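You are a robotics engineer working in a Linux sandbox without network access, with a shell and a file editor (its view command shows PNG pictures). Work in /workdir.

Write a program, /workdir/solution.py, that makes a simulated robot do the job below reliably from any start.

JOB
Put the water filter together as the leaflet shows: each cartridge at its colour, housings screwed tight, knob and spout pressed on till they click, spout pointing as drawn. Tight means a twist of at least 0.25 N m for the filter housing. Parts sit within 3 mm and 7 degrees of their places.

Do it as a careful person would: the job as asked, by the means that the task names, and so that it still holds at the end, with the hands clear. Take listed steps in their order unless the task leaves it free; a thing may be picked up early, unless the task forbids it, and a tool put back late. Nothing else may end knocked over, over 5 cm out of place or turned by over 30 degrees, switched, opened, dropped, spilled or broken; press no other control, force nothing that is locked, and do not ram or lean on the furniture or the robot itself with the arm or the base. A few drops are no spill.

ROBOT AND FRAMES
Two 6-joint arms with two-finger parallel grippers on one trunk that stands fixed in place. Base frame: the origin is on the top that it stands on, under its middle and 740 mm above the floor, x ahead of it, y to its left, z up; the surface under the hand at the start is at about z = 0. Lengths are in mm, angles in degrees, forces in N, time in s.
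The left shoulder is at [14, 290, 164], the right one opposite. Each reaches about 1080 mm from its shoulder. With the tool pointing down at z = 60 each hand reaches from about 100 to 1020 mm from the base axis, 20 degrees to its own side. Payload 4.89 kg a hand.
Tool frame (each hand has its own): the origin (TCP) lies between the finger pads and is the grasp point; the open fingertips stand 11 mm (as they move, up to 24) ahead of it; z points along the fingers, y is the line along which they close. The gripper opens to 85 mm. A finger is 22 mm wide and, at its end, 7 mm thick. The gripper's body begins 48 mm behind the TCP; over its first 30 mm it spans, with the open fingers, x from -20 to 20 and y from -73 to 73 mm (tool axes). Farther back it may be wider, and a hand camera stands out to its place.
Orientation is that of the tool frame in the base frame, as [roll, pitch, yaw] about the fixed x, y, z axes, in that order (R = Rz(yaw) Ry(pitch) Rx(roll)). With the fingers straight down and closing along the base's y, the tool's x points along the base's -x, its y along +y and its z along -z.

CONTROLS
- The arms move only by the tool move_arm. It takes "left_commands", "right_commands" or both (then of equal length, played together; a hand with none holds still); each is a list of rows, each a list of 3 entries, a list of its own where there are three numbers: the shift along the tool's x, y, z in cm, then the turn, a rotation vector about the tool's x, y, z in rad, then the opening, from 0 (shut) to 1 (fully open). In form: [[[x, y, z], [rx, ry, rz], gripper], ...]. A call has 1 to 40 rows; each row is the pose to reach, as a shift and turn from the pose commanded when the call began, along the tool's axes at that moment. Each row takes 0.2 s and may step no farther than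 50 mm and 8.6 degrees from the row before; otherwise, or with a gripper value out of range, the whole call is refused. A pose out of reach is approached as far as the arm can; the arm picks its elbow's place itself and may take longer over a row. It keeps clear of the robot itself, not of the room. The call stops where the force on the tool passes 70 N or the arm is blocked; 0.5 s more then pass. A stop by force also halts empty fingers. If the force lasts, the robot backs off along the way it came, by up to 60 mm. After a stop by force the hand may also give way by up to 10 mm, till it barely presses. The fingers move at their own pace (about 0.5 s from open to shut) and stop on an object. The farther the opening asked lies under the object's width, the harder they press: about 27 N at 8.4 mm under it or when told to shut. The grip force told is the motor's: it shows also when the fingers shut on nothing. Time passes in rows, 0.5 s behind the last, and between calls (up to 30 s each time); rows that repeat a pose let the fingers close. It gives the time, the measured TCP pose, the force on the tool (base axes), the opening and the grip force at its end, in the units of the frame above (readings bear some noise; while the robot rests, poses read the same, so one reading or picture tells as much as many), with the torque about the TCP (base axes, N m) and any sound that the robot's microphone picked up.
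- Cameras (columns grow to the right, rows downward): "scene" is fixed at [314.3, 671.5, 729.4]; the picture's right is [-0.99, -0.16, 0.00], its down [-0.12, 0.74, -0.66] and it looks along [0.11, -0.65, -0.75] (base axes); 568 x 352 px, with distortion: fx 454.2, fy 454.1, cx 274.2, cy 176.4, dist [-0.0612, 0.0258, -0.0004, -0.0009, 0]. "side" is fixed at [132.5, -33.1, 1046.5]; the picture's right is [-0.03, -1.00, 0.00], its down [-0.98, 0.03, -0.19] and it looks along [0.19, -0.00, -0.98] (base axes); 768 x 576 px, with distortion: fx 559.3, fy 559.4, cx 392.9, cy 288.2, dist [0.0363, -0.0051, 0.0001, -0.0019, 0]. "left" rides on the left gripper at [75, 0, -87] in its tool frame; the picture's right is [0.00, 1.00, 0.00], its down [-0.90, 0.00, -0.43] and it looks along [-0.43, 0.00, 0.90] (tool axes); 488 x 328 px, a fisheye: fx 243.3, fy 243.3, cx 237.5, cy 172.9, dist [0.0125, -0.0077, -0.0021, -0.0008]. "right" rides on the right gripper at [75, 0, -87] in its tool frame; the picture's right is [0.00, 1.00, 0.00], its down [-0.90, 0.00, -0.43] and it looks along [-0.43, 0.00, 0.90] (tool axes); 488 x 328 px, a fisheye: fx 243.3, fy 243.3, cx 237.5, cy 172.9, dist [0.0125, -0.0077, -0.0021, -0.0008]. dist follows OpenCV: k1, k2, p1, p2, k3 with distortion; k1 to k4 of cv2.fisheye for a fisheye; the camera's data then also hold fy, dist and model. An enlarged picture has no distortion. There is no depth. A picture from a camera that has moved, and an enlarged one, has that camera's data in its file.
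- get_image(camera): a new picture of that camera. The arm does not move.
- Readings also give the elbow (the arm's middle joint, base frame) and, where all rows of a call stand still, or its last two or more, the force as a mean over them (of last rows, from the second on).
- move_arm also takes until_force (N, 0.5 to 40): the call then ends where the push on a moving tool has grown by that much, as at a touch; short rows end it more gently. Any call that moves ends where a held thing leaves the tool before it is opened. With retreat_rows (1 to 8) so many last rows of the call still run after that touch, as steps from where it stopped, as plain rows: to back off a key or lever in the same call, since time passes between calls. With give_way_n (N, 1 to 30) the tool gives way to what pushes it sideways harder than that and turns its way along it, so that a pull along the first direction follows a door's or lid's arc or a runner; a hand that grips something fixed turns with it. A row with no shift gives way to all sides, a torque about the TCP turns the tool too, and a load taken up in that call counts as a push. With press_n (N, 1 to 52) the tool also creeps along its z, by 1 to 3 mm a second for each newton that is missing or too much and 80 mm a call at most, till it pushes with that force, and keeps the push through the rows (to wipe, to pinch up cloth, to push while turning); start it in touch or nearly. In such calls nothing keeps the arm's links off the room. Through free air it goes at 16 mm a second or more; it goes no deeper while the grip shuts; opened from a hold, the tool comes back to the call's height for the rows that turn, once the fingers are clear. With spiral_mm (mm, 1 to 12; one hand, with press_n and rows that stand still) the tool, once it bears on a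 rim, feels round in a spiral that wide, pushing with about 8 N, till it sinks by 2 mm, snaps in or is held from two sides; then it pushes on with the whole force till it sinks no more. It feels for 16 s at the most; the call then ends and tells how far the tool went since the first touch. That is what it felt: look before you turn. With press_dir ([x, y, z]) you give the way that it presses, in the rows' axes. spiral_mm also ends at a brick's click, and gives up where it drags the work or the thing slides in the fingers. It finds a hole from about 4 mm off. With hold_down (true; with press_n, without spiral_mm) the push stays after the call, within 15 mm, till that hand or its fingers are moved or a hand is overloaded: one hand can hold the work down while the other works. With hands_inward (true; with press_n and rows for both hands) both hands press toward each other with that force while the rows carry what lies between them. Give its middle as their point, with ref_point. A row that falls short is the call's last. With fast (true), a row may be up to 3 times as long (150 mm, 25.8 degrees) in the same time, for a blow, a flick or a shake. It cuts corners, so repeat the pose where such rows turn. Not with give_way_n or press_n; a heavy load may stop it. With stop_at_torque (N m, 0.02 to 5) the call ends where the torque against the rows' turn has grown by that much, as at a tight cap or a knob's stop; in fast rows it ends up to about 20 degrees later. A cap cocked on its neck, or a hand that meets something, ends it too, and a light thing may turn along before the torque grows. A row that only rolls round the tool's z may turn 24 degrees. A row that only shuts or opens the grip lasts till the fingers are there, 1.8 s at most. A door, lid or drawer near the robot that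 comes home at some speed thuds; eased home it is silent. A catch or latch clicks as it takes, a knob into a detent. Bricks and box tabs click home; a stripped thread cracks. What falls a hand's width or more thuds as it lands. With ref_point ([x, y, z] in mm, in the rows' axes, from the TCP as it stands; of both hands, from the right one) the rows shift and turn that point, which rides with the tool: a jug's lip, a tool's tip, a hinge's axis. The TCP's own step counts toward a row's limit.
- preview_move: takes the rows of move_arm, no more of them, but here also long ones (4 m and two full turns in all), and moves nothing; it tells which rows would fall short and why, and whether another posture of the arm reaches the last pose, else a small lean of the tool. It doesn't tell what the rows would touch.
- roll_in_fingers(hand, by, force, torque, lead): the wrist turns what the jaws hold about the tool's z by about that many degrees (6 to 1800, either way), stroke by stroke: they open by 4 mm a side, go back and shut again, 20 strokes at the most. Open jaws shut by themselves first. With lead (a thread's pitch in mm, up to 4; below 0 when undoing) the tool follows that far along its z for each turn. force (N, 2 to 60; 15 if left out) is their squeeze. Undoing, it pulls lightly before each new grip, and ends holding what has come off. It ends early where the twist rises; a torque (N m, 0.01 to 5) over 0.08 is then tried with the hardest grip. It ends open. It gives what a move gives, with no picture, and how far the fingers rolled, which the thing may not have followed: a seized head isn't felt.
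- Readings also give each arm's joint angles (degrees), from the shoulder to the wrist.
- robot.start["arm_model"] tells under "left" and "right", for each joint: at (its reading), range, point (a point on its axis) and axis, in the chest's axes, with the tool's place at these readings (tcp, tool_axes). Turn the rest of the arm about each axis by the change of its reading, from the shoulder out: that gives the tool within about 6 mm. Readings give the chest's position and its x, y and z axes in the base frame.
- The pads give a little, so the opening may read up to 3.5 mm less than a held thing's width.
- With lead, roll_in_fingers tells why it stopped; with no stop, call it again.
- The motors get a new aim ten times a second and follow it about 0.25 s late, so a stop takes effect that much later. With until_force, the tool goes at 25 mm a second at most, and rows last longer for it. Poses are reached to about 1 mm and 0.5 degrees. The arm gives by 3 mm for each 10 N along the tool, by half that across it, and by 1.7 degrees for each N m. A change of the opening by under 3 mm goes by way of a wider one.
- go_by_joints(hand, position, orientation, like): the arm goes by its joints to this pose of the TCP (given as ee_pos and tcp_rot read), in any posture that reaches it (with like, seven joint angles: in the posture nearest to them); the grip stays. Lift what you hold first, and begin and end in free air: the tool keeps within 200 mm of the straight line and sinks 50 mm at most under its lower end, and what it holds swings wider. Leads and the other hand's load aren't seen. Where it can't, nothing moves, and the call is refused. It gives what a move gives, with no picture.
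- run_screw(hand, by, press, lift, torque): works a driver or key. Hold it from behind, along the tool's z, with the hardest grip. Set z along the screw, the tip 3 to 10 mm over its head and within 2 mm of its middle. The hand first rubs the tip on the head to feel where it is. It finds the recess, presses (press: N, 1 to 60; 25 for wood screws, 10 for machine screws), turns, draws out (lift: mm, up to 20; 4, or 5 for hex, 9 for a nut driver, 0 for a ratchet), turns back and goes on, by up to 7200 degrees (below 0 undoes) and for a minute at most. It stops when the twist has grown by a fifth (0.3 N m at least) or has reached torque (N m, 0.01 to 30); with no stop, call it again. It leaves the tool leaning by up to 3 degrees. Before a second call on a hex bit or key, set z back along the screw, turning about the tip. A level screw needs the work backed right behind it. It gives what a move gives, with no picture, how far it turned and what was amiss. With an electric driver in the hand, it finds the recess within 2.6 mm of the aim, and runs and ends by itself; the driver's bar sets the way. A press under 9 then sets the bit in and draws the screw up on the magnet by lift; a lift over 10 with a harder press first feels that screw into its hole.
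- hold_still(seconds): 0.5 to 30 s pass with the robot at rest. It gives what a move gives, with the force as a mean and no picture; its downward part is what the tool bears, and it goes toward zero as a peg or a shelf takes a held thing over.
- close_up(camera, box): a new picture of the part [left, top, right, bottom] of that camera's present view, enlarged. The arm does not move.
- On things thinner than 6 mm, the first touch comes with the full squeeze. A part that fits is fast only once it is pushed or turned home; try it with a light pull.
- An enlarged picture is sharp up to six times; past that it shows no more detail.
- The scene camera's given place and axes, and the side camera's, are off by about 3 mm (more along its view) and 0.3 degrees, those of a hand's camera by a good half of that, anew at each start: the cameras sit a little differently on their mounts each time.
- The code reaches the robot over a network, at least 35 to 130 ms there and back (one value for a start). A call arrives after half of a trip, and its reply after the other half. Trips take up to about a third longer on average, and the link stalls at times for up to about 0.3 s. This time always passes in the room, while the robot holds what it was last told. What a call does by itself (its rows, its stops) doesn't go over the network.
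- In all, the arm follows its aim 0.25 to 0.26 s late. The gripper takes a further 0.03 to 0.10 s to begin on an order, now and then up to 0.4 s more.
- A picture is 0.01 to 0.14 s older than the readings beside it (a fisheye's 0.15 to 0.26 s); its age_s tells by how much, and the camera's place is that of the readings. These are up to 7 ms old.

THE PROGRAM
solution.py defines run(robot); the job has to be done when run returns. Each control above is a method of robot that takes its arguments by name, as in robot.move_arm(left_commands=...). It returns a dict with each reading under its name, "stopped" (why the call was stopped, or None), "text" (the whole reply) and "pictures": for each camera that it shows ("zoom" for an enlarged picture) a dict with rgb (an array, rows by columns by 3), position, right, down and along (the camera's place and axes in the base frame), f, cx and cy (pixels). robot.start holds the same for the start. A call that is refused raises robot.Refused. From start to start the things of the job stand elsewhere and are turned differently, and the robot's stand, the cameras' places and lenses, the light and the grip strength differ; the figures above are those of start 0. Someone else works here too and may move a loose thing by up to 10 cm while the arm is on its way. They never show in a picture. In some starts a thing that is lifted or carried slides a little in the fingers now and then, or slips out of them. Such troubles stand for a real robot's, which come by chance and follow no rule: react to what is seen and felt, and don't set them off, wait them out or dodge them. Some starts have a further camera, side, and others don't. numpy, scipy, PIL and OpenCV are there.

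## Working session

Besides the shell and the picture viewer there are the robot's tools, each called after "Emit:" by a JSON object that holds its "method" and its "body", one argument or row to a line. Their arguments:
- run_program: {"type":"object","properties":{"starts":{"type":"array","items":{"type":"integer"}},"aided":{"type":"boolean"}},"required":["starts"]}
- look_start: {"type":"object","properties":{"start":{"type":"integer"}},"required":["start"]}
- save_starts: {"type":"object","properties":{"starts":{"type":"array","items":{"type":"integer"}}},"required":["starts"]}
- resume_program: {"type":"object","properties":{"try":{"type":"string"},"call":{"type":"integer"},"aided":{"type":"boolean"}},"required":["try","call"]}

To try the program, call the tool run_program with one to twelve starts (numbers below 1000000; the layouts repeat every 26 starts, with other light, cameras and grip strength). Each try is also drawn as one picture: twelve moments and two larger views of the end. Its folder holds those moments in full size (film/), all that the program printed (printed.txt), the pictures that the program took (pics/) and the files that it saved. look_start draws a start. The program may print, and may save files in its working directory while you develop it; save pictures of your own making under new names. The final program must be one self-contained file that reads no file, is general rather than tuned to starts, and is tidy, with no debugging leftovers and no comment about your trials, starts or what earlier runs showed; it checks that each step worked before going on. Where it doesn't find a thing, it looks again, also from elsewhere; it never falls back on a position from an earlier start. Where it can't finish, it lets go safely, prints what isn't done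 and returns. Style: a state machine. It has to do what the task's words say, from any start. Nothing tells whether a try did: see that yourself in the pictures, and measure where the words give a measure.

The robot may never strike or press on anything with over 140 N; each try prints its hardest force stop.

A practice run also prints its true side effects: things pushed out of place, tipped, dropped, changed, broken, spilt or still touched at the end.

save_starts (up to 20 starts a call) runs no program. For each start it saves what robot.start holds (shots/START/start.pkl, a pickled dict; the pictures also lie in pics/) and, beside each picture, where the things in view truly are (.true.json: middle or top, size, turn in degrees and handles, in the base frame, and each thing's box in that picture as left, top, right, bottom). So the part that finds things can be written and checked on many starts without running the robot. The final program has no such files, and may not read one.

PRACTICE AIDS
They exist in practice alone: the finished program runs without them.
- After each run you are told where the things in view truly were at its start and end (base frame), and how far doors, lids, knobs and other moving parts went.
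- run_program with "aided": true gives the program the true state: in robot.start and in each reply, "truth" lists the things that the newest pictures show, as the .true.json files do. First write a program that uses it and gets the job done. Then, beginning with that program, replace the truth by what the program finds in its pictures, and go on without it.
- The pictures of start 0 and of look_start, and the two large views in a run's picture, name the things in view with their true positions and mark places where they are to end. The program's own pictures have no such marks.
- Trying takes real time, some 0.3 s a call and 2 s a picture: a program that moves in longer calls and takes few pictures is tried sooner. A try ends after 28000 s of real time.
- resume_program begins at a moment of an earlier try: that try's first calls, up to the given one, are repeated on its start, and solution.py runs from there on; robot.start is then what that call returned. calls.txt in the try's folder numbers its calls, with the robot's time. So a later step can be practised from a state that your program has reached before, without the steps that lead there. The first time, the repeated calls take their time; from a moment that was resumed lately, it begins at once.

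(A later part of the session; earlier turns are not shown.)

```bash
cd /workdir && cat src/a_head.py src/b_kin.py src/c_parts.py
```

```text
"""Assemble the water filter: seals, cartridges, housings, knob and spout, in the leaflet's order.

Everything is located with the hand cameras, by fitting the outlines of the known parts to the
pictures. A small planner chooses the arm and the grasp, and a state machine takes one part at a
time from finding it to checking its seat. Lengths are in mm, angles in degrees.
"""
import re
from dataclasses import dataclass
from enum import Enum, auto
from functools import cached_property
from itertools import islice, permutations, product, takewhile

import cv2
import numpy as np
from scipy.ndimage import gaussian_filter1d
from scipy.spatial.transform import Rotation

# ---------------------------------------------------------------------------------------------
# Geometry
# ---------------------------------------------------------------------------------------------

X, Y, UP = np.eye(3)
TOOL_DOWN = np.diag([-1.0, 1.0, -1.0])


def vec(*values):
    return np.array(values, float)


def norm(v):
    return np.sqrt(np.einsum("...i,...i", v, v))


def unit(v):
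    return v / np.maximum(norm(v), 1e-9)[..., None]


def turn(axis, degrees):
    return Rotation.from_rotvec(np.radians(degrees) * axis).as_matrix()


def turn_vector(matrix):
    return Rotation.from_matrix(matrix).as_rotvec()


def turn_angle(matrix):
    return np.degrees(norm(turn_vector(matrix)))


def turn_onto(a, b):
    """The smallest rotation that takes direction a to direction b."""
    axis = np.cross(a, b)
    angle = np.degrees(np.arctan2(norm(axis), a @ b))
    return turn(unit(axis) if norm(axis) > 1e-9 else X, angle)


def heading(v):
    return np.degrees(np.arctan2(v[1], v[0]))


def circle(radius, z, count=48):
    a = np.linspace(0, 2 * np.pi, count, endpoint=False)
    return np.stack([radius * np.cos(a), radius * np.sin(a), np.full(count, z)], axis=1)


def corners(xs, ys, zs):
    return np.array(list(product(xs, ys, zs)), float)


class Pose:
    """A frame: its origin p and its axes, the columns of R."""

    def __init__(self, p=(0, 0, 0), R=np.eye(3)):
        self.p, self.R = np.array(p, float), R

    def __matmul__(self, other):
        return Pose(self(other.p), self.R @ other.R)

    def __call__(self, points):
        return np.asarray(points) @ self.R.T + self.p

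    def inverse(self):
        return Pose(-self.R.T @ self.p, self.R.T)

    def shifted(self, shift):
        return Pose(self.p + shift, self.R)

    def raised(self, height):
        return self.shifted(height * UP)

    @property
    def axis(self):
        return self.R[:, 2]

    @property
    def tilt(self):
        return np.degrees(np.arccos(np.clip(self.R[2, 2], -1, 1)))


def between(a, b, share):
    return Pose(a.p + share * (b.p - a.p), a.R @ Rotation.from_rotvec(share * turn_vector(a.R.T @ b.R)).as_matrix())


def is_close(a, b):
    return norm(a.p - b.p) < 15 and turn_angle(a.R.T @ b.R) < 10


def nudge(values):
    """The pose for a shift and a rotation vector in degrees."""
    return Pose(values[:3], Rotation.from_rotvec(np.radians(values[3:])).as_matrix())


def upright(point, yaw=0):
    return Pose(point, turn(UP, yaw))


def tool_pose(point, yaw, lean=0):
    """The tool pointing down, leaning about its closing line and then turned about the vertical."""
    return Pose(point, turn(UP, yaw) @ turn(Y, -lean) @ TOOL_DOWN)


class Solid:
    """A box (three half sizes) or a cylinder (radius and half length) about a pose.

    Its hull, the points that make up its outline, may be given where it has rounded edges.
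    """

    def __init__(self, pose, half, colour=None, hull=None):
        self.pose, self.half, self.colour = pose, vec(*half), colour
        if hull is None and len(half) == 2:
            hull = np.r_[circle(half[0], -half[1]), circle(half[0], half[1])]
        self.hull = pose(corners(*np.outer(half, (-1, 1))) if hull is None else hull)

    def distance(self, points):
        d = np.abs(self.pose.inverse()(points))
        if len(self.half) == 2:
            d = np.stack([np.hypot(d[..., 0], d[..., 1]), d[..., 2]], axis=-1)
        d = d - self.half
        return norm(np.maximum(d, 0)) + np.minimum(d.max(axis=-1), 0)

    def hides(self, eye, points, margin):
        """Which points lie behind the solid, grown by a margin, as seen from the eye."""
        local, half = self.pose.inverse(), self.half + margin
        start = local(eye)
        way = local(points) - start + 1e-9
        flat = slice(0, 3) if len(half) == 3 else slice(-1, None)
        ends = np.stack([(sign * half[flat] - start[flat]) / way[:, flat] for sign in (-1, 1)])
        enter, leave = ends.min(axis=0).max(axis=1), ends.max(axis=0).min(axis=1)
        if len(half) == 2:
            square = (way[:, :2] ** 2).sum(axis=1)
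            nearest = -(way[:, :2] @ start[:2]) / square
            inside = nearest ** 2 - (start[:2] @ start[:2] - half[0] ** 2) / square
            chord = np.sign(inside) * np.sqrt(np.abs(inside))
            enter, leave = np.maximum(enter, nearest - chord), np.minimum(leave, nearest + chord)
        return (enter < leave) & (leave > 0) & (enter < 1)


def rod(a, b, radius, colour=None):
    a, b = vec(*a), vec(*b)
    return Solid(Pose((a + b) / 2, turn_onto(UP, unit(b - a))), (radius, norm(b - a) / 2), colour)


def post(bottom, top, radius, colour=None, at=(0, 0), taper=(0, 0)):
    """An upright cylinder, whose top tapers over a height and by a width."""
    half = (top - bottom) / 2
    hull = np.r_[circle(radius, -half), circle(radius, half - taper[0]), circle(radius - taper[1], half)]
    return Solid(Pose((*at, bottom + half)), (radius, half), colour, hull)


def slab(length, width, height, colour=None, rounding=0):
    """A box on the table, with rounded edges."""
    half = vec(length, width, height) / 2
    ball = np.concatenate([circle(np.cos(a), np.sin(a), 16) for a in np.radians(np.arange(-75, 76, 15))])
    hull = np.sign(ball + 1e-6) * (half - rounding) + rounding * ball
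    hull = np.r_[hull, np.sign(ball - 1e-6) * (half - rounding) + rounding * ball]
    return Solid(Pose((0, 0, half[2])), half, colour, hull)


# ---------------------------------------------------------------------------------------------
# The robot's shape
# ---------------------------------------------------------------------------------------------

SHOULDER_Z, UPPER_ARM, FOREARM, WRIST_SIDE, WRIST_LINK, TOOL_LENGTH = 164, 425, 392, 134, 100, 242
JOINT_LOW = vec(-168, -93, 8, -64, 22, -171)
JOINT_HIGH = vec(168, 110, 162, 271, 158, 171)
FULL_GAP = 85
CAMERA = Pose((75, 0, -87), turn(Y, -25.55) @ turn(UP, 90))
MAST = [post(0, 46, 50), Solid(Pose((-28, 0, 96)), (102, 28, 15)), rod((-7, 0, 50), (-195, 0, 930), 22)]
MAST_SPHERES = np.r_[[(0, 0, 20, 54)], np.linspace((-110, 0, 96, 32), (54, 0, 96, 32), 8),
                     np.linspace((-7, 0, 50, 23), (-195, 0, 930, 23), 50)]
ARM_FEET = [post(0, 100, 80, at=(60, y)) for y in (420, -420)]


def fingertip(gap):
    """How far the fingertips stand ahead of the TCP."""
    return np.sqrt(57.2 ** 2 - (gap / 2 - 5) ** 2) - 32.6


def hand_spheres(gap):
    """The gripper and its camera as rows of x, y, z and radius, in the tool frame."""
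    half, tip = gap / 2, fingertip(gap)
    finger = [(x, half + 3.5, tip - 3.5, 3.5) for x in (-8, 0, 8)]
    finger += [(x, half + 5, tip - 12, 5.5) for x in (-6, 6)]
    finger += [(x, half + 7, tip - back, 7.5) for x in (-4.5, 4.5) for back in (22, 33)]
    finger += [(x, half + out, tip - 50, 12) for x in (-6, 6) for out in (8, 22)]
    finger += [(x, 39 + half / 2, tip - 68, 15) for x in (-5, 5)]
    finger += [(x, 22 + half / 2, tip - 66, 15) for x in (-7, 7)]
    finger += [(x, 54 + half / 8, tip - 88, 16) for x in (-5, 5)]
    finger += [(0, 12, -70, 23), (0, 32, -72, 23), (0, 28, -92, 23)]
    body = [(0, 0, z, 41) for z in (-125, -155, -185)]
    body += [(-42, 0, -100, 23), (55, 0, -112, 14), (82, 0, -97, 24)]
    return np.array(finger + [(x, -y, z, r) for x, y, z, r in finger] + body)


class Kinematics:
    """One arm's joints and links. The left arm is the mirror image of the right one."""

    def __init__(self, side, base):
        self.mirror = vec(1, 1 if side == "right" else -1, 1)
        self.base = vec(base[0], base[1], 0)

    def joints(self, pose):
        """The elbow-up joint angles for a tool pose, or None where it is out of reach."""
        R = pose.R * np.outer(self.mirror, self.mirror)
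        wrist = self.mirror * (pose.p - self.base) - TOOL_LENGTH * R[:, 2]
        radius = np.hypot(wrist[0], wrist[1])
        if radius <= WRIST_SIDE:
            return None
        pan = np.arctan2(wrist[1], wrist[0]) - np.arcsin(WRIST_SIDE / radius)
        out, side = vec(np.cos(pan), np.sin(pan), 0), vec(-np.sin(pan), np.cos(pan), 0)
        link = unit(np.cross(R[:, 2], side))
        ahead, above = (wrist - WRIST_LINK * link) @ out, wrist[2] - WRIST_LINK * link[2] - SHOULDER_Z
        cosine = (ahead ** 2 + above ** 2 - UPPER_ARM ** 2 - FOREARM ** 2) / (2 * UPPER_ARM * FOREARM)
        if abs(cosine) > 1:
            return None
        elbow = np.arccos(cosine)
        lift = np.arctan2(ahead, above) - np.arctan2(FOREARM * np.sin(elbow), UPPER_ARM + FOREARM * cosine)
        roll = np.arctan2(R[:, 2] @ np.cross(R[:, 0], link), -link @ R[:, 0])
        return np.degrees([pan, lift, elbow, lift + elbow + np.arctan2(link[2], link @ out),
                           np.arccos(R[:, 2] @ side), roll])

    def reach(self, pose):
        """Like joints, but also None where a joint would be near its end."""
        q = self.joints(pose)
        return q if q is not None and np.all((q > JOINT_LOW) & (q < JOINT_HIGH)) else None

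    def chain(self, qs):
        """For rows of joint angles: the axes and joints of the arm, and the tool's place and axes."""
        pan, lift, elbow, pitch, swing, roll = np.radians(np.atleast_2d(qs)).T[:, :, None]
        out, side = np.cos(pan) * X + np.sin(pan) * Y, np.cos(pan) * Y - np.sin(pan) * X
        bend, slope = lift + elbow, pitch - lift - elbow
        joint2 = SHOULDER_Z * UP + 0 * out
        joint3 = joint2 + UPPER_ARM * (np.sin(lift) * out + np.cos(lift) * UP)
        joint4 = joint3 + FOREARM * (np.sin(bend) * out + np.cos(bend) * UP)
        link = np.cos(slope) * out + np.sin(slope) * UP
        z = np.cos(swing) * side + np.sin(swing) * np.cross(side, link)
        x = -np.cos(roll) * link - np.sin(roll) * np.cross(z, link)
        m = self.mirror
        side, link, x, z = m * side, m * link, m * x, m * z
        joints = [self.base + m * joint for joint in (joint2, joint3, joint4)]
        tcp = joints[2] + WRIST_SIDE * side + WRIST_LINK * link + TOOL_LENGTH * z
        return side, link, joints, tcp, np.stack([x, np.cross(z, x), z], axis=-1)

    def poses(self, qs):
        return [Pose(p, R) for p, R in zip(*self.chain(qs)[3:])]

    def spheres(self, qs, hand):
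        """Centres and radii of spheres that fill the arm's groups of links, for rows of joint angles."""
        side, link, (shoulder, elbow, wrist), tcp, R = self.chain(qs)
        corner = wrist + WRIST_SIDE * side

        def row(a, b, radius, count):
            return [(a + (b - a) * t, radius) for t in np.linspace(0, 1, count)]

        def group(items):
            return np.stack([c for c, _ in items], axis=1), np.array([r for _, r in items], float)

        return {
            "shoulder": group([(shoulder - 160 * UP, 80)] + row(shoulder - 110 * UP, shoulder + 10 * UP, 66, 4)
                              + row(shoulder + 50 * side, shoulder + 158 * side, 60, 4)),
            "upper arm": group(row(shoulder + 138 * side, elbow + 138 * side, 52, 11)
                               + row(elbow + 27 * side, elbow + 147 * side, 58, 4)),
            "forearm": group(row(elbow + 7 * side, wrist + 7 * side, 42, 11)
                             + row(wrist - 13 * side, wrist + 70 * side, 42, 3)),
            "wrist": group(row(corner - 10 * link, corner + 60 * link, 42, 3)
                           + row(tcp - 262 * R[..., 2], tcp - 215 * R[..., 2], 42, 2)),
            "link ends": group([(shoulder + 138 * side, 88), (wrist + 7 * side, 86), (wrist + 70 * side, 60),
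                                (corner, 60), (corner + WRIST_LINK * link, 55)]),
            "hand": (tcp[:, None] + np.einsum("nij,kj->nki", R, hand[:, :3]), hand[:, 3]),
        }


def joined(groups, without):
    """All groups of spheres but one, as one group."""
    centres, radii = zip(*(group for name, group in groups.items() if name != without))
    return np.concatenate(centres, axis=1), np.concatenate(radii)


def sphere_gap(a, b):
    """The least distance between two groups of spheres, for each row of joint angles."""
    (ca, ra), (cb, rb) = a, b
    squares = (ca ** 2).sum(-1)[:, :, None] + (cb ** 2).sum(-1)[:, None] - 2 * ca @ cb.transpose(0, 2, 1)
    return (np.sqrt(np.maximum(squares, 0)) - ra[:, None] - rb).min(axis=(1, 2))


# ---------------------------------------------------------------------------------------------
# The things on the table. Each has its origin in the middle of its foot, with z up.
# ---------------------------------------------------------------------------------------------

@dataclass(eq=False)
class Kind:
    name: str
    solids: list
    hole: Solid = None  # through which the table shows
    width: float = 0    # between the pads
    pinch: tuple = ()   # the point at which it is held
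    depth: float = 0    # how far the fingertips reach past that point
    seat: float = 0     # height of its foot when it is home
    entry: float = 0    # height of the rim that its foot has to pass on the way there
    push: float = 0     # the force that takes it there, in N
    tilts: tuple = (0, 90)  # at which it can rest by itself
    leans: tuple = ()       # at which it may rest against something

    @property
    def colour(self):
        return self.solids[0].colour

    @property
    def least_score(self):
        """How well a part has to match a picture; thin ones stand out less."""
        return 0.15 if self.colour in ("red", "chrome") else 0.33

    @property
    def mark(self):
        """Its biggest coloured piece, by which it is searched for."""
        return max((solid for solid in self.solids if solid.colour), key=lambda solid: solid.half[0] * solid.half.prod())

    @cached_property
    def box(self):
        points = np.concatenate([solid.hull for solid in self.solids])
        return Solid(Pose((points.min(axis=0) + points.max(axis=0)) / 2), np.ptp(points, axis=0) / 2)

    @cached_property
    def height(self):
        return self.box.hull[:, 2].max()

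    @property
    def reversal(self):
        """The turn that swaps its ends."""
        return Pose(self.height * UP, turn(X, 180))

    def resting(self, axes):
        """Its pose on the table with these axes, and with its middle over the origin."""
        return Pose((*(-self.height / 2 * axes[:2, 2]), -(self.skin @ axes[2]).min()), axes)

    @cached_property
    def skin(self):
        """Points on the surface and along the axes of a thing made of cylinders."""
        return np.concatenate([solid.pose(np.r_[circle(solid.half[0], z, 8 if solid.half[0] > 7 else 0), [z * UP]])
                               for solid in self.solids
                               for z in np.linspace(-solid.half[1], solid.half[1], 2 + int(solid.half[1] / 12))])


def gooseneck():
    bend = np.radians(np.linspace(0, 180, 9))
    line = [(0, 0, 54)] + [(30.3 * (1 - np.cos(a)), 0, 126 + 30.3 * np.sin(a)) for a in bend] + [(60.6, 0, 109)]
    return [rod(a, b, 4.7, "chrome") for a, b in zip(line, line[1:])]


# On the base, x runs from the inlet to the tap and y to the rear.
NECKS = [(-120, 0), (-35, 0), (50, 0)]
STEM, SOCKET = (138, -28), (138, 24)
LABELS = [Solid(Pose((x, -52, 16.5)), (35, 0.5, 8.5)) for x, _ in NECKS]
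BASE = Kind("base", [slab(339.5, 105, 31.5, "white", 6), *LABELS,
                     *(post(31, 47, 23, at=neck) for neck in NECKS),
                     *(post(47, 63, 6.4, "grey", neck, taper=(3.5, 2)) for neck in NECKS),
                     post(35, 47.5, 4.4, "yellow", STEM, taper=(1.5, 1.5)), post(31, 35, 11.5, at=STEM),
                     post(31, 59, 11.5, at=SOCKET), rod((-140, 52, 16), (-140, 69, 16), 7)])
LEAFLET = Kind("leaflet", [Solid(Pose((0, 0, 0), turn(X, 59)) @ Pose((0, 157, -75)), (211, 157, 75))])
BOARD = Kind("seal board", [slab(230, 70, 12, "brown"), slab(220, 36, 18)])
HOLDER = Kind("spout holder", [slab(80, 80, 12, "brown"), post(12, 46, 15, "brown")])
SPOUT_IN_HOLDER = 20

# The arms keep out of where the cameras have not searched: at first the whole rear of the table,
# then all that lies far to the sides of the base or behind its leaflet.
UNSEEN = Kind("rear of the table", [Solid(Pose((600, 0, 0)), (300, 800, 275))])
SURROUNDINGS = Kind("surroundings", [Solid(Pose((-850, 200, 0)), (300, 330, 140)),
                                     Solid(Pose((850, 200, 0)), (300, 330, 140)),
                                     Solid(Pose((0, 680, 0)), (1200, 300, 1200))])

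SEAL = Kind("seal", [post(0.6, 4.8, 27.7, "red", taper=(2, 2))], hole=post(1.9, 2.1, 23.5),
            width=56, pinch=(0, 0, 3), depth=6.5, seat=31.5, entry=47, push=3, tilts=(0,), leans=(10, 20))
CARTRIDGES = [Kind(f"{colour} cartridge", [post(0, 90, 17.55, colour, taper=(0.7, 1))],
                   width=36, pinch=(0, 0, 74), depth=14, seat=47, entry=63, push=6, leans=(15, 30, 55, 70, 80))
              for colour in ("yellow", "black", "green")]
HOUSING = Kind("housing", [post(0, 12, 28, "blue"), post(12, 89, 25), post(89, 117, 27.2, "blue", taper=(7.5, 4.4))],
               hole=post(11.9, 12.1, 24), width=55, pinch=(0, 0, 102), depth=15, seat=34.6, entry=47, push=8,
               tilts=(0, 90, 180), leans=(15, 30, 65, 78, 102, 115, 150))
KNOB = Kind("knob", [post(0, 24, 12.65, "black", taper=(4.8, 2.7))],
            width=26, pinch=(0, 0, 15), depth=9, seat=35, entry=48, push=15)
SPOUT = Kind("spout", [post(25.3, 50.4, 10.5, "chrome"), post(0, 25.3, 5.8, "chrome"),
                       post(50.3, 50.5, 10.5, "crease"), *gooseneck()],
             width=10, pinch=(3, 0, 128), depth=24, seat=33, entry=59, push=15, tilts=(90,), leans=(70, 80, 100, 110))
LYING_SPOUT_PINCH, LYING_SPOUT_DEPTH = (0, 0, 70), 5


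@dataclass(eq=False)
class Thing:
    kind: Kind
    pose: Pose
    is_doubtful: bool = False   # it may have fallen, and has not had a close look since

    @property
    def middle(self):
        return self.pose(self.kind.height / 2 * UP)

    @property
    def skin(self):
        return self.pose(self.kind.skin)

    @property
    def is_lying(self):
        return 45 < self.pose.tilt <= 135

    @property
    def is_standing(self):
        return self.pose.tilt <= 45

    @property
    def reversed_pose(self):
        """Its pose if its ends were the other way round."""
        return self.pose @ self.kind.reversal

    def distance(self, points):
        """How far points are from the thing; for those that are far off, how far at least."""
        local = self.pose.inverse()(points)
        distances = self.kind.box.distance(local)
        near = distances < 110
        if near.any():
            distances[near] = np.min([solid.distance(local[near]) for solid in self.kind.solids], axis=0)
        return distances

    def hides(self, eye, points, margin):
        local = self.pose.inverse()
        return np.any([solid.hides(local(eye), local(points), margin) for solid in self.kind.solids], axis=0)
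```

```bash
cd /workdir && cat src/d_vision.py
```

```text
# ---------------------------------------------------------------------------------------------
# Seeing
# ---------------------------------------------------------------------------------------------

TABLE_AREA = vec(-100, -560), vec(760, 680)
FISHEYE_CIRCLE = 268


def ramp(values, low, high):
    return np.clip((values - low) / (high - low), 0, 1)


def sample(image, pixels):
    pixels = np.asarray(pixels, np.float32)
    return cv2.remap(image, pixels[..., 0], pixels[..., 1], cv2.INTER_LINEAR, borderMode=cv2.BORDER_REPLICATE)


def paint(mask, polygon, value=1):
    cv2.fillPoly(mask, [np.round(np.clip(polygon, -5000, 5000) * 16).astype(np.int32)], value, shift=4)


def tool_of(picture):
    """Where the tool was when its camera took a picture."""
    axes = Rotation.from_matrix(np.transpose([picture[name] for name in ("right", "down", "along")]))
    return Pose(picture["position"], axes.as_matrix()) @ CAMERA.inverse()


class View:
    """A hand camera's picture, with the place from which it was taken."""

    def __init__(self, picture, tool, mount, robot_spheres, cast=None):
        self.tool, self.mount = tool, mount
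        self.rgb = picture["rgb"].astype(np.float32)
        self.size = vec(*self.rgb.shape[1::-1])
        self.focal, self.centre = picture["f"], vec(picture["cx"], picture["cy"]) - 0.5
        self.is_fisheye = picture.get("model") == "fisheye"
        self.angles = np.linspace(0, 1.5, 1500)
        powers = self.angles[:, None] ** vec(1, 3, 5, 7, 9)
        self.radii = powers @ vec(1, *picture["dist"]) if self.is_fisheye else np.tan(self.angles)
        self.radii = np.maximum.accumulate(self.radii)
        self.blind = self.robot_mask(robot_spheres)
        self.light = np.log(cv2.GaussianBlur(self.rgb, (0, 0), 0.6) + 4)
        self.cast = self.table_colour() if cast is None else cast
        self.shades = {}

    @property
    def pose(self):
        return self.tool @ self.mount

    def pixels(self, points):
        """Where points given in the camera's frame appear."""
        aside = np.maximum(np.hypot(points[..., 0], points[..., 1]), 1e-9)
        radius = np.interp(np.arctan2(aside, points[..., 2]), self.angles, self.radii)
        return self.centre + self.focal * (radius / aside)[..., None] * points[..., :2]

    def project(self, points):
        return self.pixels(self.pose.inverse()(points))

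    def onto(self, pixels, height):
        """The points at this height that the pixels show."""
        flat = (pixels - self.centre) / self.focal
        angle = np.interp(norm(flat), self.radii, self.angles)[..., None]
        ray = np.concatenate([np.sin(angle) * unit(flat), np.cos(angle)], axis=-1) @ self.pose.R.T
        return self.pose.p + ray * ((height - self.pose.p[2]) / np.minimum(ray[..., 2:], -0.01))

    def scale(self, point):
        """Pixels per mm at a point."""
        return self.focal / norm(point - self.pose.p)

    def shows(self, pixels):
        within = np.clip(pixels, 2, self.size - 3)
        column, row = np.moveaxis(within.round().astype(int), -1, 0)
        return np.all(within == pixels, axis=-1) & (self.blind[row, column] == 0)

    def robot_mask(self, spheres):
        """Where the robot, or the lens's rim, covers the table."""
        mask = np.zeros(self.rgb.shape[:2], np.uint8)
        if self.is_fisheye:
            mask = cv2.circle(mask + 1, tuple(self.centre.round().astype(int)), FISHEYE_CIRCLE, 0, -1)
        for centre, radius in zip(self.pose.inverse()(spheres[:, :3]), spheres[:, 3]):
            distance = norm(centre)
            if centre[2] > 0.3 * distance and distance > 1.6 * radius:
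                rim = circle(radius, np.sqrt(distance ** 2 - radius ** 2), 20)
                paint(mask, self.pixels(rim @ turn_onto(UP, centre / distance).T))
        return mask

    def table_colour(self):
        """The table's red and blue against its green, which tells the colour of the light."""
        pixels = self.project(corners(np.linspace(130, 480, 30), np.linspace(-330, 480, 40), [0]))
        light = sample(self.light, pixels[None, self.shows(pixels)])[0]
        return np.median(light[:, ::2] - light[:, 1:2], axis=0)

    def shade(self, colour):
        """How much each pixel looks like this colour: 0 for not at all, 1 for clearly."""
        if colour not in self.shades:
            self.shades[colour] = self.new_shade(colour).astype(np.float32)
        return self.shades[colour]

    def new_shade(self, colour):
        bright = self.light.mean(axis=2)
        usual = np.median(bright[self.blind == 0])
        red, blue = np.moveaxis(self.light[..., ::2] - self.light[..., 1:2] - self.cast, 2, 0)
        if colour == "black":
            span = int(min(self.focal * 80 / self.pose.p[2], 300))
            seen = np.where(self.blind, usual, bright)
            around = cv2.morphologyEx(seen, cv2.MORPH_CLOSE, np.ones((span, span), np.uint8))
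            darkness = np.maximum(around - bright - 0.1, 0) / 0.8   # it goes on past 1, to stand out in a shadow
            return darkness * ramp(np.hypot(red - 0.09, blue + 0.06), 0.32, 0.16)
        if colour == "chrome":
            span = int(min(self.focal * 45 / self.pose.p[2], 100)) | 1
            around = np.log(cv2.medianBlur(self.rgb.astype(np.uint8), span) + 4.0)
            return ramp(norm(self.light - around), 0.04, 0.25)
        if colour == "red":
            return ramp(np.expm1(red) * np.exp(self.light[..., 1] - usual), 0.15, 0.55) * ramp(red + blue, -0.1, 0.1)
        if colour == "brown":
            return ramp(red, 0.14, 0.32) * ramp(-blue - red, 0.2, 0.05)
        if colour == "yellow":
            return ramp(-blue - np.abs(red), 0.05, 0.3)
        if colour == "green":
            return ramp(np.minimum(-red, -blue), 0.1, 0.3)
        if colour == "blue":
            return ramp(blue - red, 0.1, 0.45) * ramp(blue, 0, 0.1)
        return 2 * bright + 3 * (red - blue) if colour == "white" else -2 * bright

    def outline(self, solid, placed, spacing=4):
        """Points along the outline of a solid, whose frame is `placed` in the camera's frame."""
        facing = Pose(R=turn_onto(UP, unit(placed(solid.pose.p)))).inverse()
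        points = facing(placed(solid.hull))
        flat = points[:, :2] / np.maximum(points[:, 2:], 1)
        order = cv2.convexHull(flat.astype(np.float32), returnPoints=False).ravel()
        loop = solid.hull[np.r_[order, order[0]]]
        way = np.r_[0, np.cumsum(norm(np.diff(self.pixels(placed(loop)), axis=0)) + 1e-6)]
        stops = np.linspace(0, way[-1], int(np.clip(way[-1] / spacing, 16, 240)), endpoint=False)
        points, onward = (np.stack([np.interp(stops + step, way, column, period=way[-1]) for column in loop.T], 1)
                          for step in (0, 0.5))
        along = unit(self.pixels(placed(onward)) - self.pixels(placed(points)))
        return points, along[:, ::-1] * (1, -1)

    def silhouette(self, solid, pose):
        placed = self.pose.inverse() @ pose
        return self.pixels(placed(self.outline(solid, placed, 3)[0]))

    def edges(self, pixels, normals, colour, reach):
        """Along each normal: how far out the part's edge lies, and how clear it is (0 to 1)."""
        blur = 0.9 if self.is_fisheye else 1.5
        steps = np.arange(-np.ceil(reach + 3 * blur), np.ceil(reach + 3 * blur) + 0.1, 0.5)
        lines = pixels[:, None] + steps[:, None] * normals[:, None]
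        contrast = norm(gaussian_filter1d(sample(self.rgb, lines), 1.6 * blur, axis=1, order=1)) * 5 * blur
        if colour in ("chrome", "crease"):
            fall = contrast / 70
        else:
            fall = -gaussian_filter1d(sample(self.shade(colour), lines), 2 * blur, axis=1, order=1) * 6 * blur
        liking = np.tanh(fall) * np.exp(-0.5 * (steps / reach) ** 2) * (np.abs(steps) <= reach) * self.shows(lines)
        rows, rough = np.arange(len(pixels)), liking.argmax(axis=1)
        close = np.abs(steps - steps[rough, None]) <= 1.2 * blur
        best = np.clip((contrast * close).argmax(axis=1), 1, len(steps) - 2)
        before, peak, after = (contrast[rows, best + i] for i in (-1, 0, 1))
        vertex = np.clip((after - before) / np.maximum(2 * (2 * peak - before - after), 1e-6), -1, 1)
        return steps[best] + 0.5 * vertex, ramp(fall[rows, rough], 0.08, 0.45) * (liking[rows, rough] > 0)


@dataclass
class Fit:
    pose: Pose
    mount_error: Pose = Pose()
    support: float = 0      # the share of the outline that lies on edges, in the direction where it is least
    evidence: float = 0     # how many points of the outline lie on edges, less a part of those that don't


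def visible_outline(view, kind, placed, others, spacing):
    """The coloured outline of a thing, without what the robot or other things hide."""
    eye, in_room = placed.inverse().p, view.pose @ placed
    for solid in kind.solids:
        if solid.colour is None:
            continue
        points, normals = view.outline(solid, placed, spacing)
        pixels = view.pixels(placed(points))
        free = view.shows(pixels) & view.shows(pixels + 2 * normals)
        nearer = points + 3 * unit(eye - points)
        for piece in kind.solids:
            if piece is not solid:
                free &= ~piece.hides(eye, points - 8 * unit(eye - points) if piece.colour == solid.colour else nearer, 0)
        for thing in others:
            free &= ~thing.hides(view.pose.p, in_room(points + 9 * unit(eye - points)), 2)
        if free.any():
            yield solid.colour, points[free], pixels[free], normals[free]


def fit(views, thing, spread, reach, others=(), held=False, mount_spread=(0,) * 6):
    """Move a thing, and if asked the camera's mount, until its outline lies on the pictures' edges.

    `spread` tells how far it may shift and turn: about its middle along the base's axes or, when
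    it is held, about the TCP along the tool's. The first search for edges goes `reach` mm wide.
    """
    pivot = Pose() if held else Pose(thing.middle)
    scale = vec(*spread, *mount_spread)
    active = np.eye(12)[scale > 0] * scale

    def poses(x):
        values = x @ active
        return pivot @ nudge(values[:6]) @ pivot.inverse() @ thing.pose, nudge(values[6:])

    def placed(view, pose, mount_error):
        return ((view.mount if held else view.pose) @ mount_error).inverse() @ pose

    def find_marks(x, reach):
        for view in views:
            here = placed(view, *poses(x))
            density = view.focal / norm(here(thing.kind.height / 2 * UP))
            for colour, points, pixels, normals in visible_outline(view, thing.kind, here, others,
                                                                   3 if view.is_fisheye else 6):
                offsets, clarity = view.edges(pixels, normals, colour, max(reach * density, 2))
                yield view, points, pixels + offsets[:, None] * normals, normals, clarity, max(0.6, 0.2 * density)

    def misses(x):
        now = poses(x)
        return np.concatenate([((view.pixels(placed(view, *now)(points)) - found) * normals).sum(axis=1) / noise
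                               for view, points, found, normals, _, noise in marks])

    x = np.zeros(len(active))
    for width in (reach, reach / 2, reach / 4, 0.8):
        marks = list(find_marks(x, width))
        if not marks:
            return Fit(thing.pose)
        clarity = np.concatenate([mark[4] for mark in marks])
        slopes = np.stack([misses(x + 0.01 * e) - misses(x - 0.01 * e) for e in np.eye(len(x))], axis=1) / 0.02
        for slack in (2 + width, 1.5 + width / 2, 1.5 + width / 4, 1.5):
            miss = misses(x)
            weight = 0.25 * clarity / (1 + (miss / slack) ** 2) ** 2
            information = slopes.T @ (slopes * weight[:, None]) + np.eye(len(x))
            x = x - np.linalg.solve(information, slopes.T @ (weight * miss) + x)
    borne = (np.abs(misses(x)) < 2) * clarity
    facing = np.concatenate([mark[3] for mark in marks]) @ circle(1, 0, 12)[:6, :2].T
    weights = facing ** 4 + 0.03
    return Fit(*poses(x), np.min(borne @ weights / (weights.sum(axis=0) + 1)), np.sum(borne - 0.25))


def best_fit(views, kind, guesses, spread, reach, others=(), held=False):
    """Fit from several first guesses. The first is the likeliest, and stands unless another is clearly better."""
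    def refined(pose):
        return fit(views, Thing(kind, pose), spread, reach, others, held)

    likeliest = refined(guesses[0])
    if likeliest.support > (0.6 if kind.colour == "chrome" else 0.85):
        return likeliest
    best = max(map(refined, guesses[1:]), key=lambda found: found.evidence, default=likeliest)
    if best.evidence < 1.1 * max(likeliest.evidence, 0) + 2:
        return likeliest
    return max((best, refined(best.pose)), key=lambda found: found.evidence)


def has_hole(view, end, radius):
    """Whether a sharp edge runs round the middle of a part's end, as the rim of a hole does and a shadow does not."""
    spokes = np.stack([circle(share * radius, 0, 36) for share in np.linspace(0.15, 0.75, 41)], axis=1)
    light = gaussian_filter1d(sample(view.light.mean(axis=2), view.project(end(spokes))), 1, axis=0, mode="wrap")
    sharp, soft = (gaussian_filter1d(light, blur, axis=1, mode="nearest") for blur in (1.5, 4))
    return np.median(np.abs(sharp - soft)[:, 8:32].max(axis=1)) > 0.011


def find_plate(view, colour, length, width, height, yaws, sides=(1, 1, 1, 1), others=()):
    """The level rectangle at this height whose edges stand out best, and their share that shows.

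    `sides` weighs its front, rear, left and right edge.
    """
    cell, size, best = 3, 440, (-1, None)
    middle = np.r_[np.mean(TABLE_AREA, axis=0), height]
    steps = cell * (np.arange(size) - size / 2)
    grid = middle + np.stack(np.meshgrid(steps, steps, [0]), axis=-1)[:, :, 0]
    pixels = view.project(grid)
    free = view.shows(pixels) & np.all((grid[..., :2] > TABLE_AREA[0]) & (grid[..., :2] < TABLE_AREA[1]), axis=-1)
    for thing in others:
        free &= thing.distance(grid) > 12
    plan = cv2.GaussianBlur(sample(view.shade(colour), pixels), (0, 0), 0.8)
    rises = np.stack([cv2.Sobel(plan, cv2.CV_32F, *order) / 2 * free for order in ((1, 0), (0, 1))], axis=-1)
    half_length, half_width = round(length / 2 / cell), round(width / 2 / cell)
    for yaw in yaws:
        spin = cv2.getRotationMatrix2D((size / 2, size / 2), float(yaw), 1)
        turned = cv2.warpAffine(rises, spin, (size, size)) @ turn(UP, yaw)[:2, :2].astype(np.float32)
        ends, flanks = np.moveaxis(turned / (norm(turned)[..., None] + 0.15), 2, 0)
        ends, flanks = (cv2.boxFilter(image ** 3, -1, box, normalize=False, borderType=cv2.BORDER_CONSTANT)
                        for image, box in ((ends, (1, 2 * half_width + 1)), (flanks, (2 * half_length + 1, 1))))
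        score = (sides[0] * np.roll(flanks, half_width, 0) - sides[1] * np.roll(flanks, -half_width, 0)
                 + sides[2] * np.roll(ends, half_length, 1) - sides[3] * np.roll(ends, -half_length, 1))
        score /= 2 * np.dot(sides, (half_length, half_length, half_width, half_width))
        row, column = np.unravel_index(score.argmax(), score.shape)
        if score[row, column] > best[0]:
            place = upright(middle * (1, 1, 0), yaw)((steps[column], steps[row], 0))
            best = score[row, column], upright(place, yaw)
    return best


def postures(kind, tilts, step=15):
    """The poses in which a part rests on the table at these tilts, with its middle over the origin."""
    for tilt in tilts:
        rolls = (90, -90) if kind is SPOUT else (0,)
        yaws = range(0, 180 if kind in CARTRIDGES and tilt == 90 else 360, step) if tilt % 180 else (0,)
        yield from (kind.resting(turn(UP, yaw) @ turn(Y, tilt) @ turn(UP, roll)) for roll, yaw in product(rolls, yaws))


def grain(image):
    """The edges of a picture as vectors of twice their angle, so that it does not matter which side is darker."""
    across, down = (cv2.Sobel(np.atleast_3d(image), cv2.CV_32F, *order).reshape(*image.shape[:2], -1) / 8
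                    for order in ((1, 0), (0, 1)))
    doubled = np.stack([across ** 2 - down ** 2, 2 * across * down], axis=-1).mean(axis=2)
    return doubled / (norm(doubled)[..., None] + 0.02 ** 2)


def find_lying(view, kind, around, reach):
    """Poses in which a part may lie within reach of a point, going by its outline from above; the best first."""
    cell, half = 1.5, kind.height / 2 + 20
    steps = np.arange(-reach - half, reach + half, cell)
    pixels = view.project(np.stack(np.meshgrid(around[0] + steps, around[1] + steps, kind.width / 2), axis=-1)[:, :, 0])
    edges = cv2.GaussianBlur(grain(sample(view.light, pixels)) * view.shows(pixels)[..., None], (0, 0), 1)
    found = []
    for posture in postures(kind, [90], step=4):
        shape = np.zeros((int(2 * half / cell),) * 2, np.float32)
        for solid in kind.solids:
            paint(shape, cv2.convexHull(np.float32(posture(solid.hull)[:, :2] + half) / cell))
        stencil = grain(cv2.GaussianBlur(shape, (0, 0), 0.8) / 4)
        _, score, _, (column, row) = cv2.minMaxLoc(cv2.matchTemplate(edges, stencil, cv2.TM_CCORR))
        place = around[:2] + steps[[column, row]] + half
        found.append((score / norm(stencil).sum(), posture.shifted((*place, 0))))
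    return [pose for _, pose in sorted(found, key=lambda item: -item[0])]


def match(view, thing, free, reach):
    """Slide a part to where its colour fills its silhouette and stops there; also tell how well.

    Only the pixels that are `free` count.
    """
    kind = thing.kind
    shapes = [view.silhouette(solid, thing.pose) for solid in kind.solids]
    density = view.scale(thing.middle)
    band, slide = int(np.clip(4 * density, 2, 6)), int(reach * density)
    low = np.floor(np.concatenate(shapes).min(axis=0)).astype(int) - band - 1
    high = np.ceil(np.concatenate(shapes).max(axis=0)).astype(int) + band + 2
    regions = np.zeros((len(shapes), *(high - low)[::-1]), np.uint8)
    for region, shape in zip(regions, shapes):
        paint(region, shape - low)
    if kind.hole:
        paint(regions[0], view.silhouette(kind.hole, thing.pose) - low, 0)
    whole = regions.max(axis=0)
    weighed = [(0.25, regions[0]), (0.75, regions[2])] if kind is HOUSING else [(1, whole)]
    around = cv2.dilate(whole, cv2.getStructuringElement(cv2.MORPH_ELLIPSE, (2 * band + 1,) * 2))
    weighed.append((-1, around > np.max([region for _, region in weighed], axis=0)))
    crop = np.float32([[1, 0, slide - low[0]], [0, 1, slide - low[1]]]), tuple(high - low + 2 * slide)
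    shade, free = (cv2.warpAffine(image, *crop) for image in (view.shade(kind.colour) * free, free))

    def mean(region):
        total, count = (cv2.matchTemplate(image, np.float32(region), cv2.TM_CCORR) for image in (shade, free))
        return total / np.maximum(count, 0.6 * region.sum() + 1)

    score = sum(weight * mean(region) for weight, region in weighed)
    shift = vec(*np.unravel_index(score.argmax(), score.shape))[::-1] - slide
    moved = view.onto(view.project(thing.middle) + shift, thing.middle[2]) - thing.middle
    return float(score.max()), Thing(kind, thing.pose.shifted(moved))


def uncovered(view, kind, others):
    """The pixels where a part of this kind could show and not be confused with another thing."""
    covered = cv2.dilate(view.blind, np.ones((11, 11) if kind.colour in ("black", "chrome") else (1, 1), np.uint8))
    for thing in others:
        if thing.kind.colour == "white":
            solids = thing.kind.solids[1:]
        else:
            is_dark = thing.kind in (BOARD, HOLDER) and kind.colour == "black"
            solids = thing.kind.solids if is_dark or thing.kind.width else []
        for solid in solids:
            paint(covered, view.silhouette(solid, thing.pose))
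    return np.float32(covered == 0)


def is_possible(view, part, others):
    """Whether a part could be at this place and be seen there."""
    middle = part.middle
    if np.any(middle[:2] < TABLE_AREA[0]) or np.any(middle[:2] > TABLE_AREA[1]):
        return False
    if any(solid.distance(part.skin).min() < -6 for solid in MAST + ARM_FEET):
        return False
    return not any(thing.distance(part.skin).min() < -6 or norm(thing.middle - middle) < thing.kind.width / 2
                   or thing.kind is LEAFLET and thing.hides(view.pose.p, middle[None], 0)[0] for thing in others)


def resting_height(point, others):
    """The height of the base, the board or the table under a point."""
    for thing in others:
        under = thing.kind.solids[0].distance(thing.pose.inverse()(point) * (1, 1, 0)) < 3
        if under and (thing.kind is BOARD or thing.kind.colour == "white"):
            return BOARD.height if thing.kind is BOARD else SEAL.seat
    return 0


def find_parts(view, kind, others, tilts):
    """The places where a picture seems to show a loose part of this kind, at one of these tilts."""
    free = uncovered(view, kind, others)
    mark, size = kind.mark.pose.p, 2 * kind.mark.half[0] * view.focal / max(view.pose.p[2], 100)
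    blurred = cv2.GaussianBlur(view.shade(kind.colour) * free, (0, 0), size / (10 if kind is SEAL else 4))
    peaks = np.argwhere((blurred == cv2.dilate(blurred, np.ones((int(size / 2) | 1,) * 2))) & (blurred > 0.08))
    peaks = peaks[np.argsort(-blurred[tuple(peaks.T)]), ::-1]
    points = view.onto(peaks, next(postures(kind, tilts))(mark)[2])
    wanted = np.all((points[:, :2] > TABLE_AREA[0]) & (points[:, :2] < TABLE_AREA[1]), axis=1)
    for thing in others:
        if thing.kind in (LEAFLET, SURROUNDINGS):
            wanted &= ~thing.hides(view.pose.p, points, -10)
        elif kind is SPOUT:
            wanted &= ~thing.hides(view.pose.p, points, 2)
    found = []
    for peak in peaks[wanted][:20]:
        floor = resting_height(view.onto(peak, 25), others) * UP
        guesses = []
        for posture in postures(kind, tilts):
            pose = posture.shifted(floor)
            pose = pose.shifted(view.onto(peak, pose(mark)[2]) - pose(mark))
            guesses.append(match(view, Thing(kind, pose), free, 0.7 * kind.width))
            if guesses[0][0] < 0.08 and kind is not SPOUT:
                break
        for _, guess in {guesses[0], max(guesses, key=lambda guess: guess[0])}:
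            found.append(match(view, guess, free, 8))
    return [part for score, part in found if score > kind.least_score and is_possible(view, part, others)]
```

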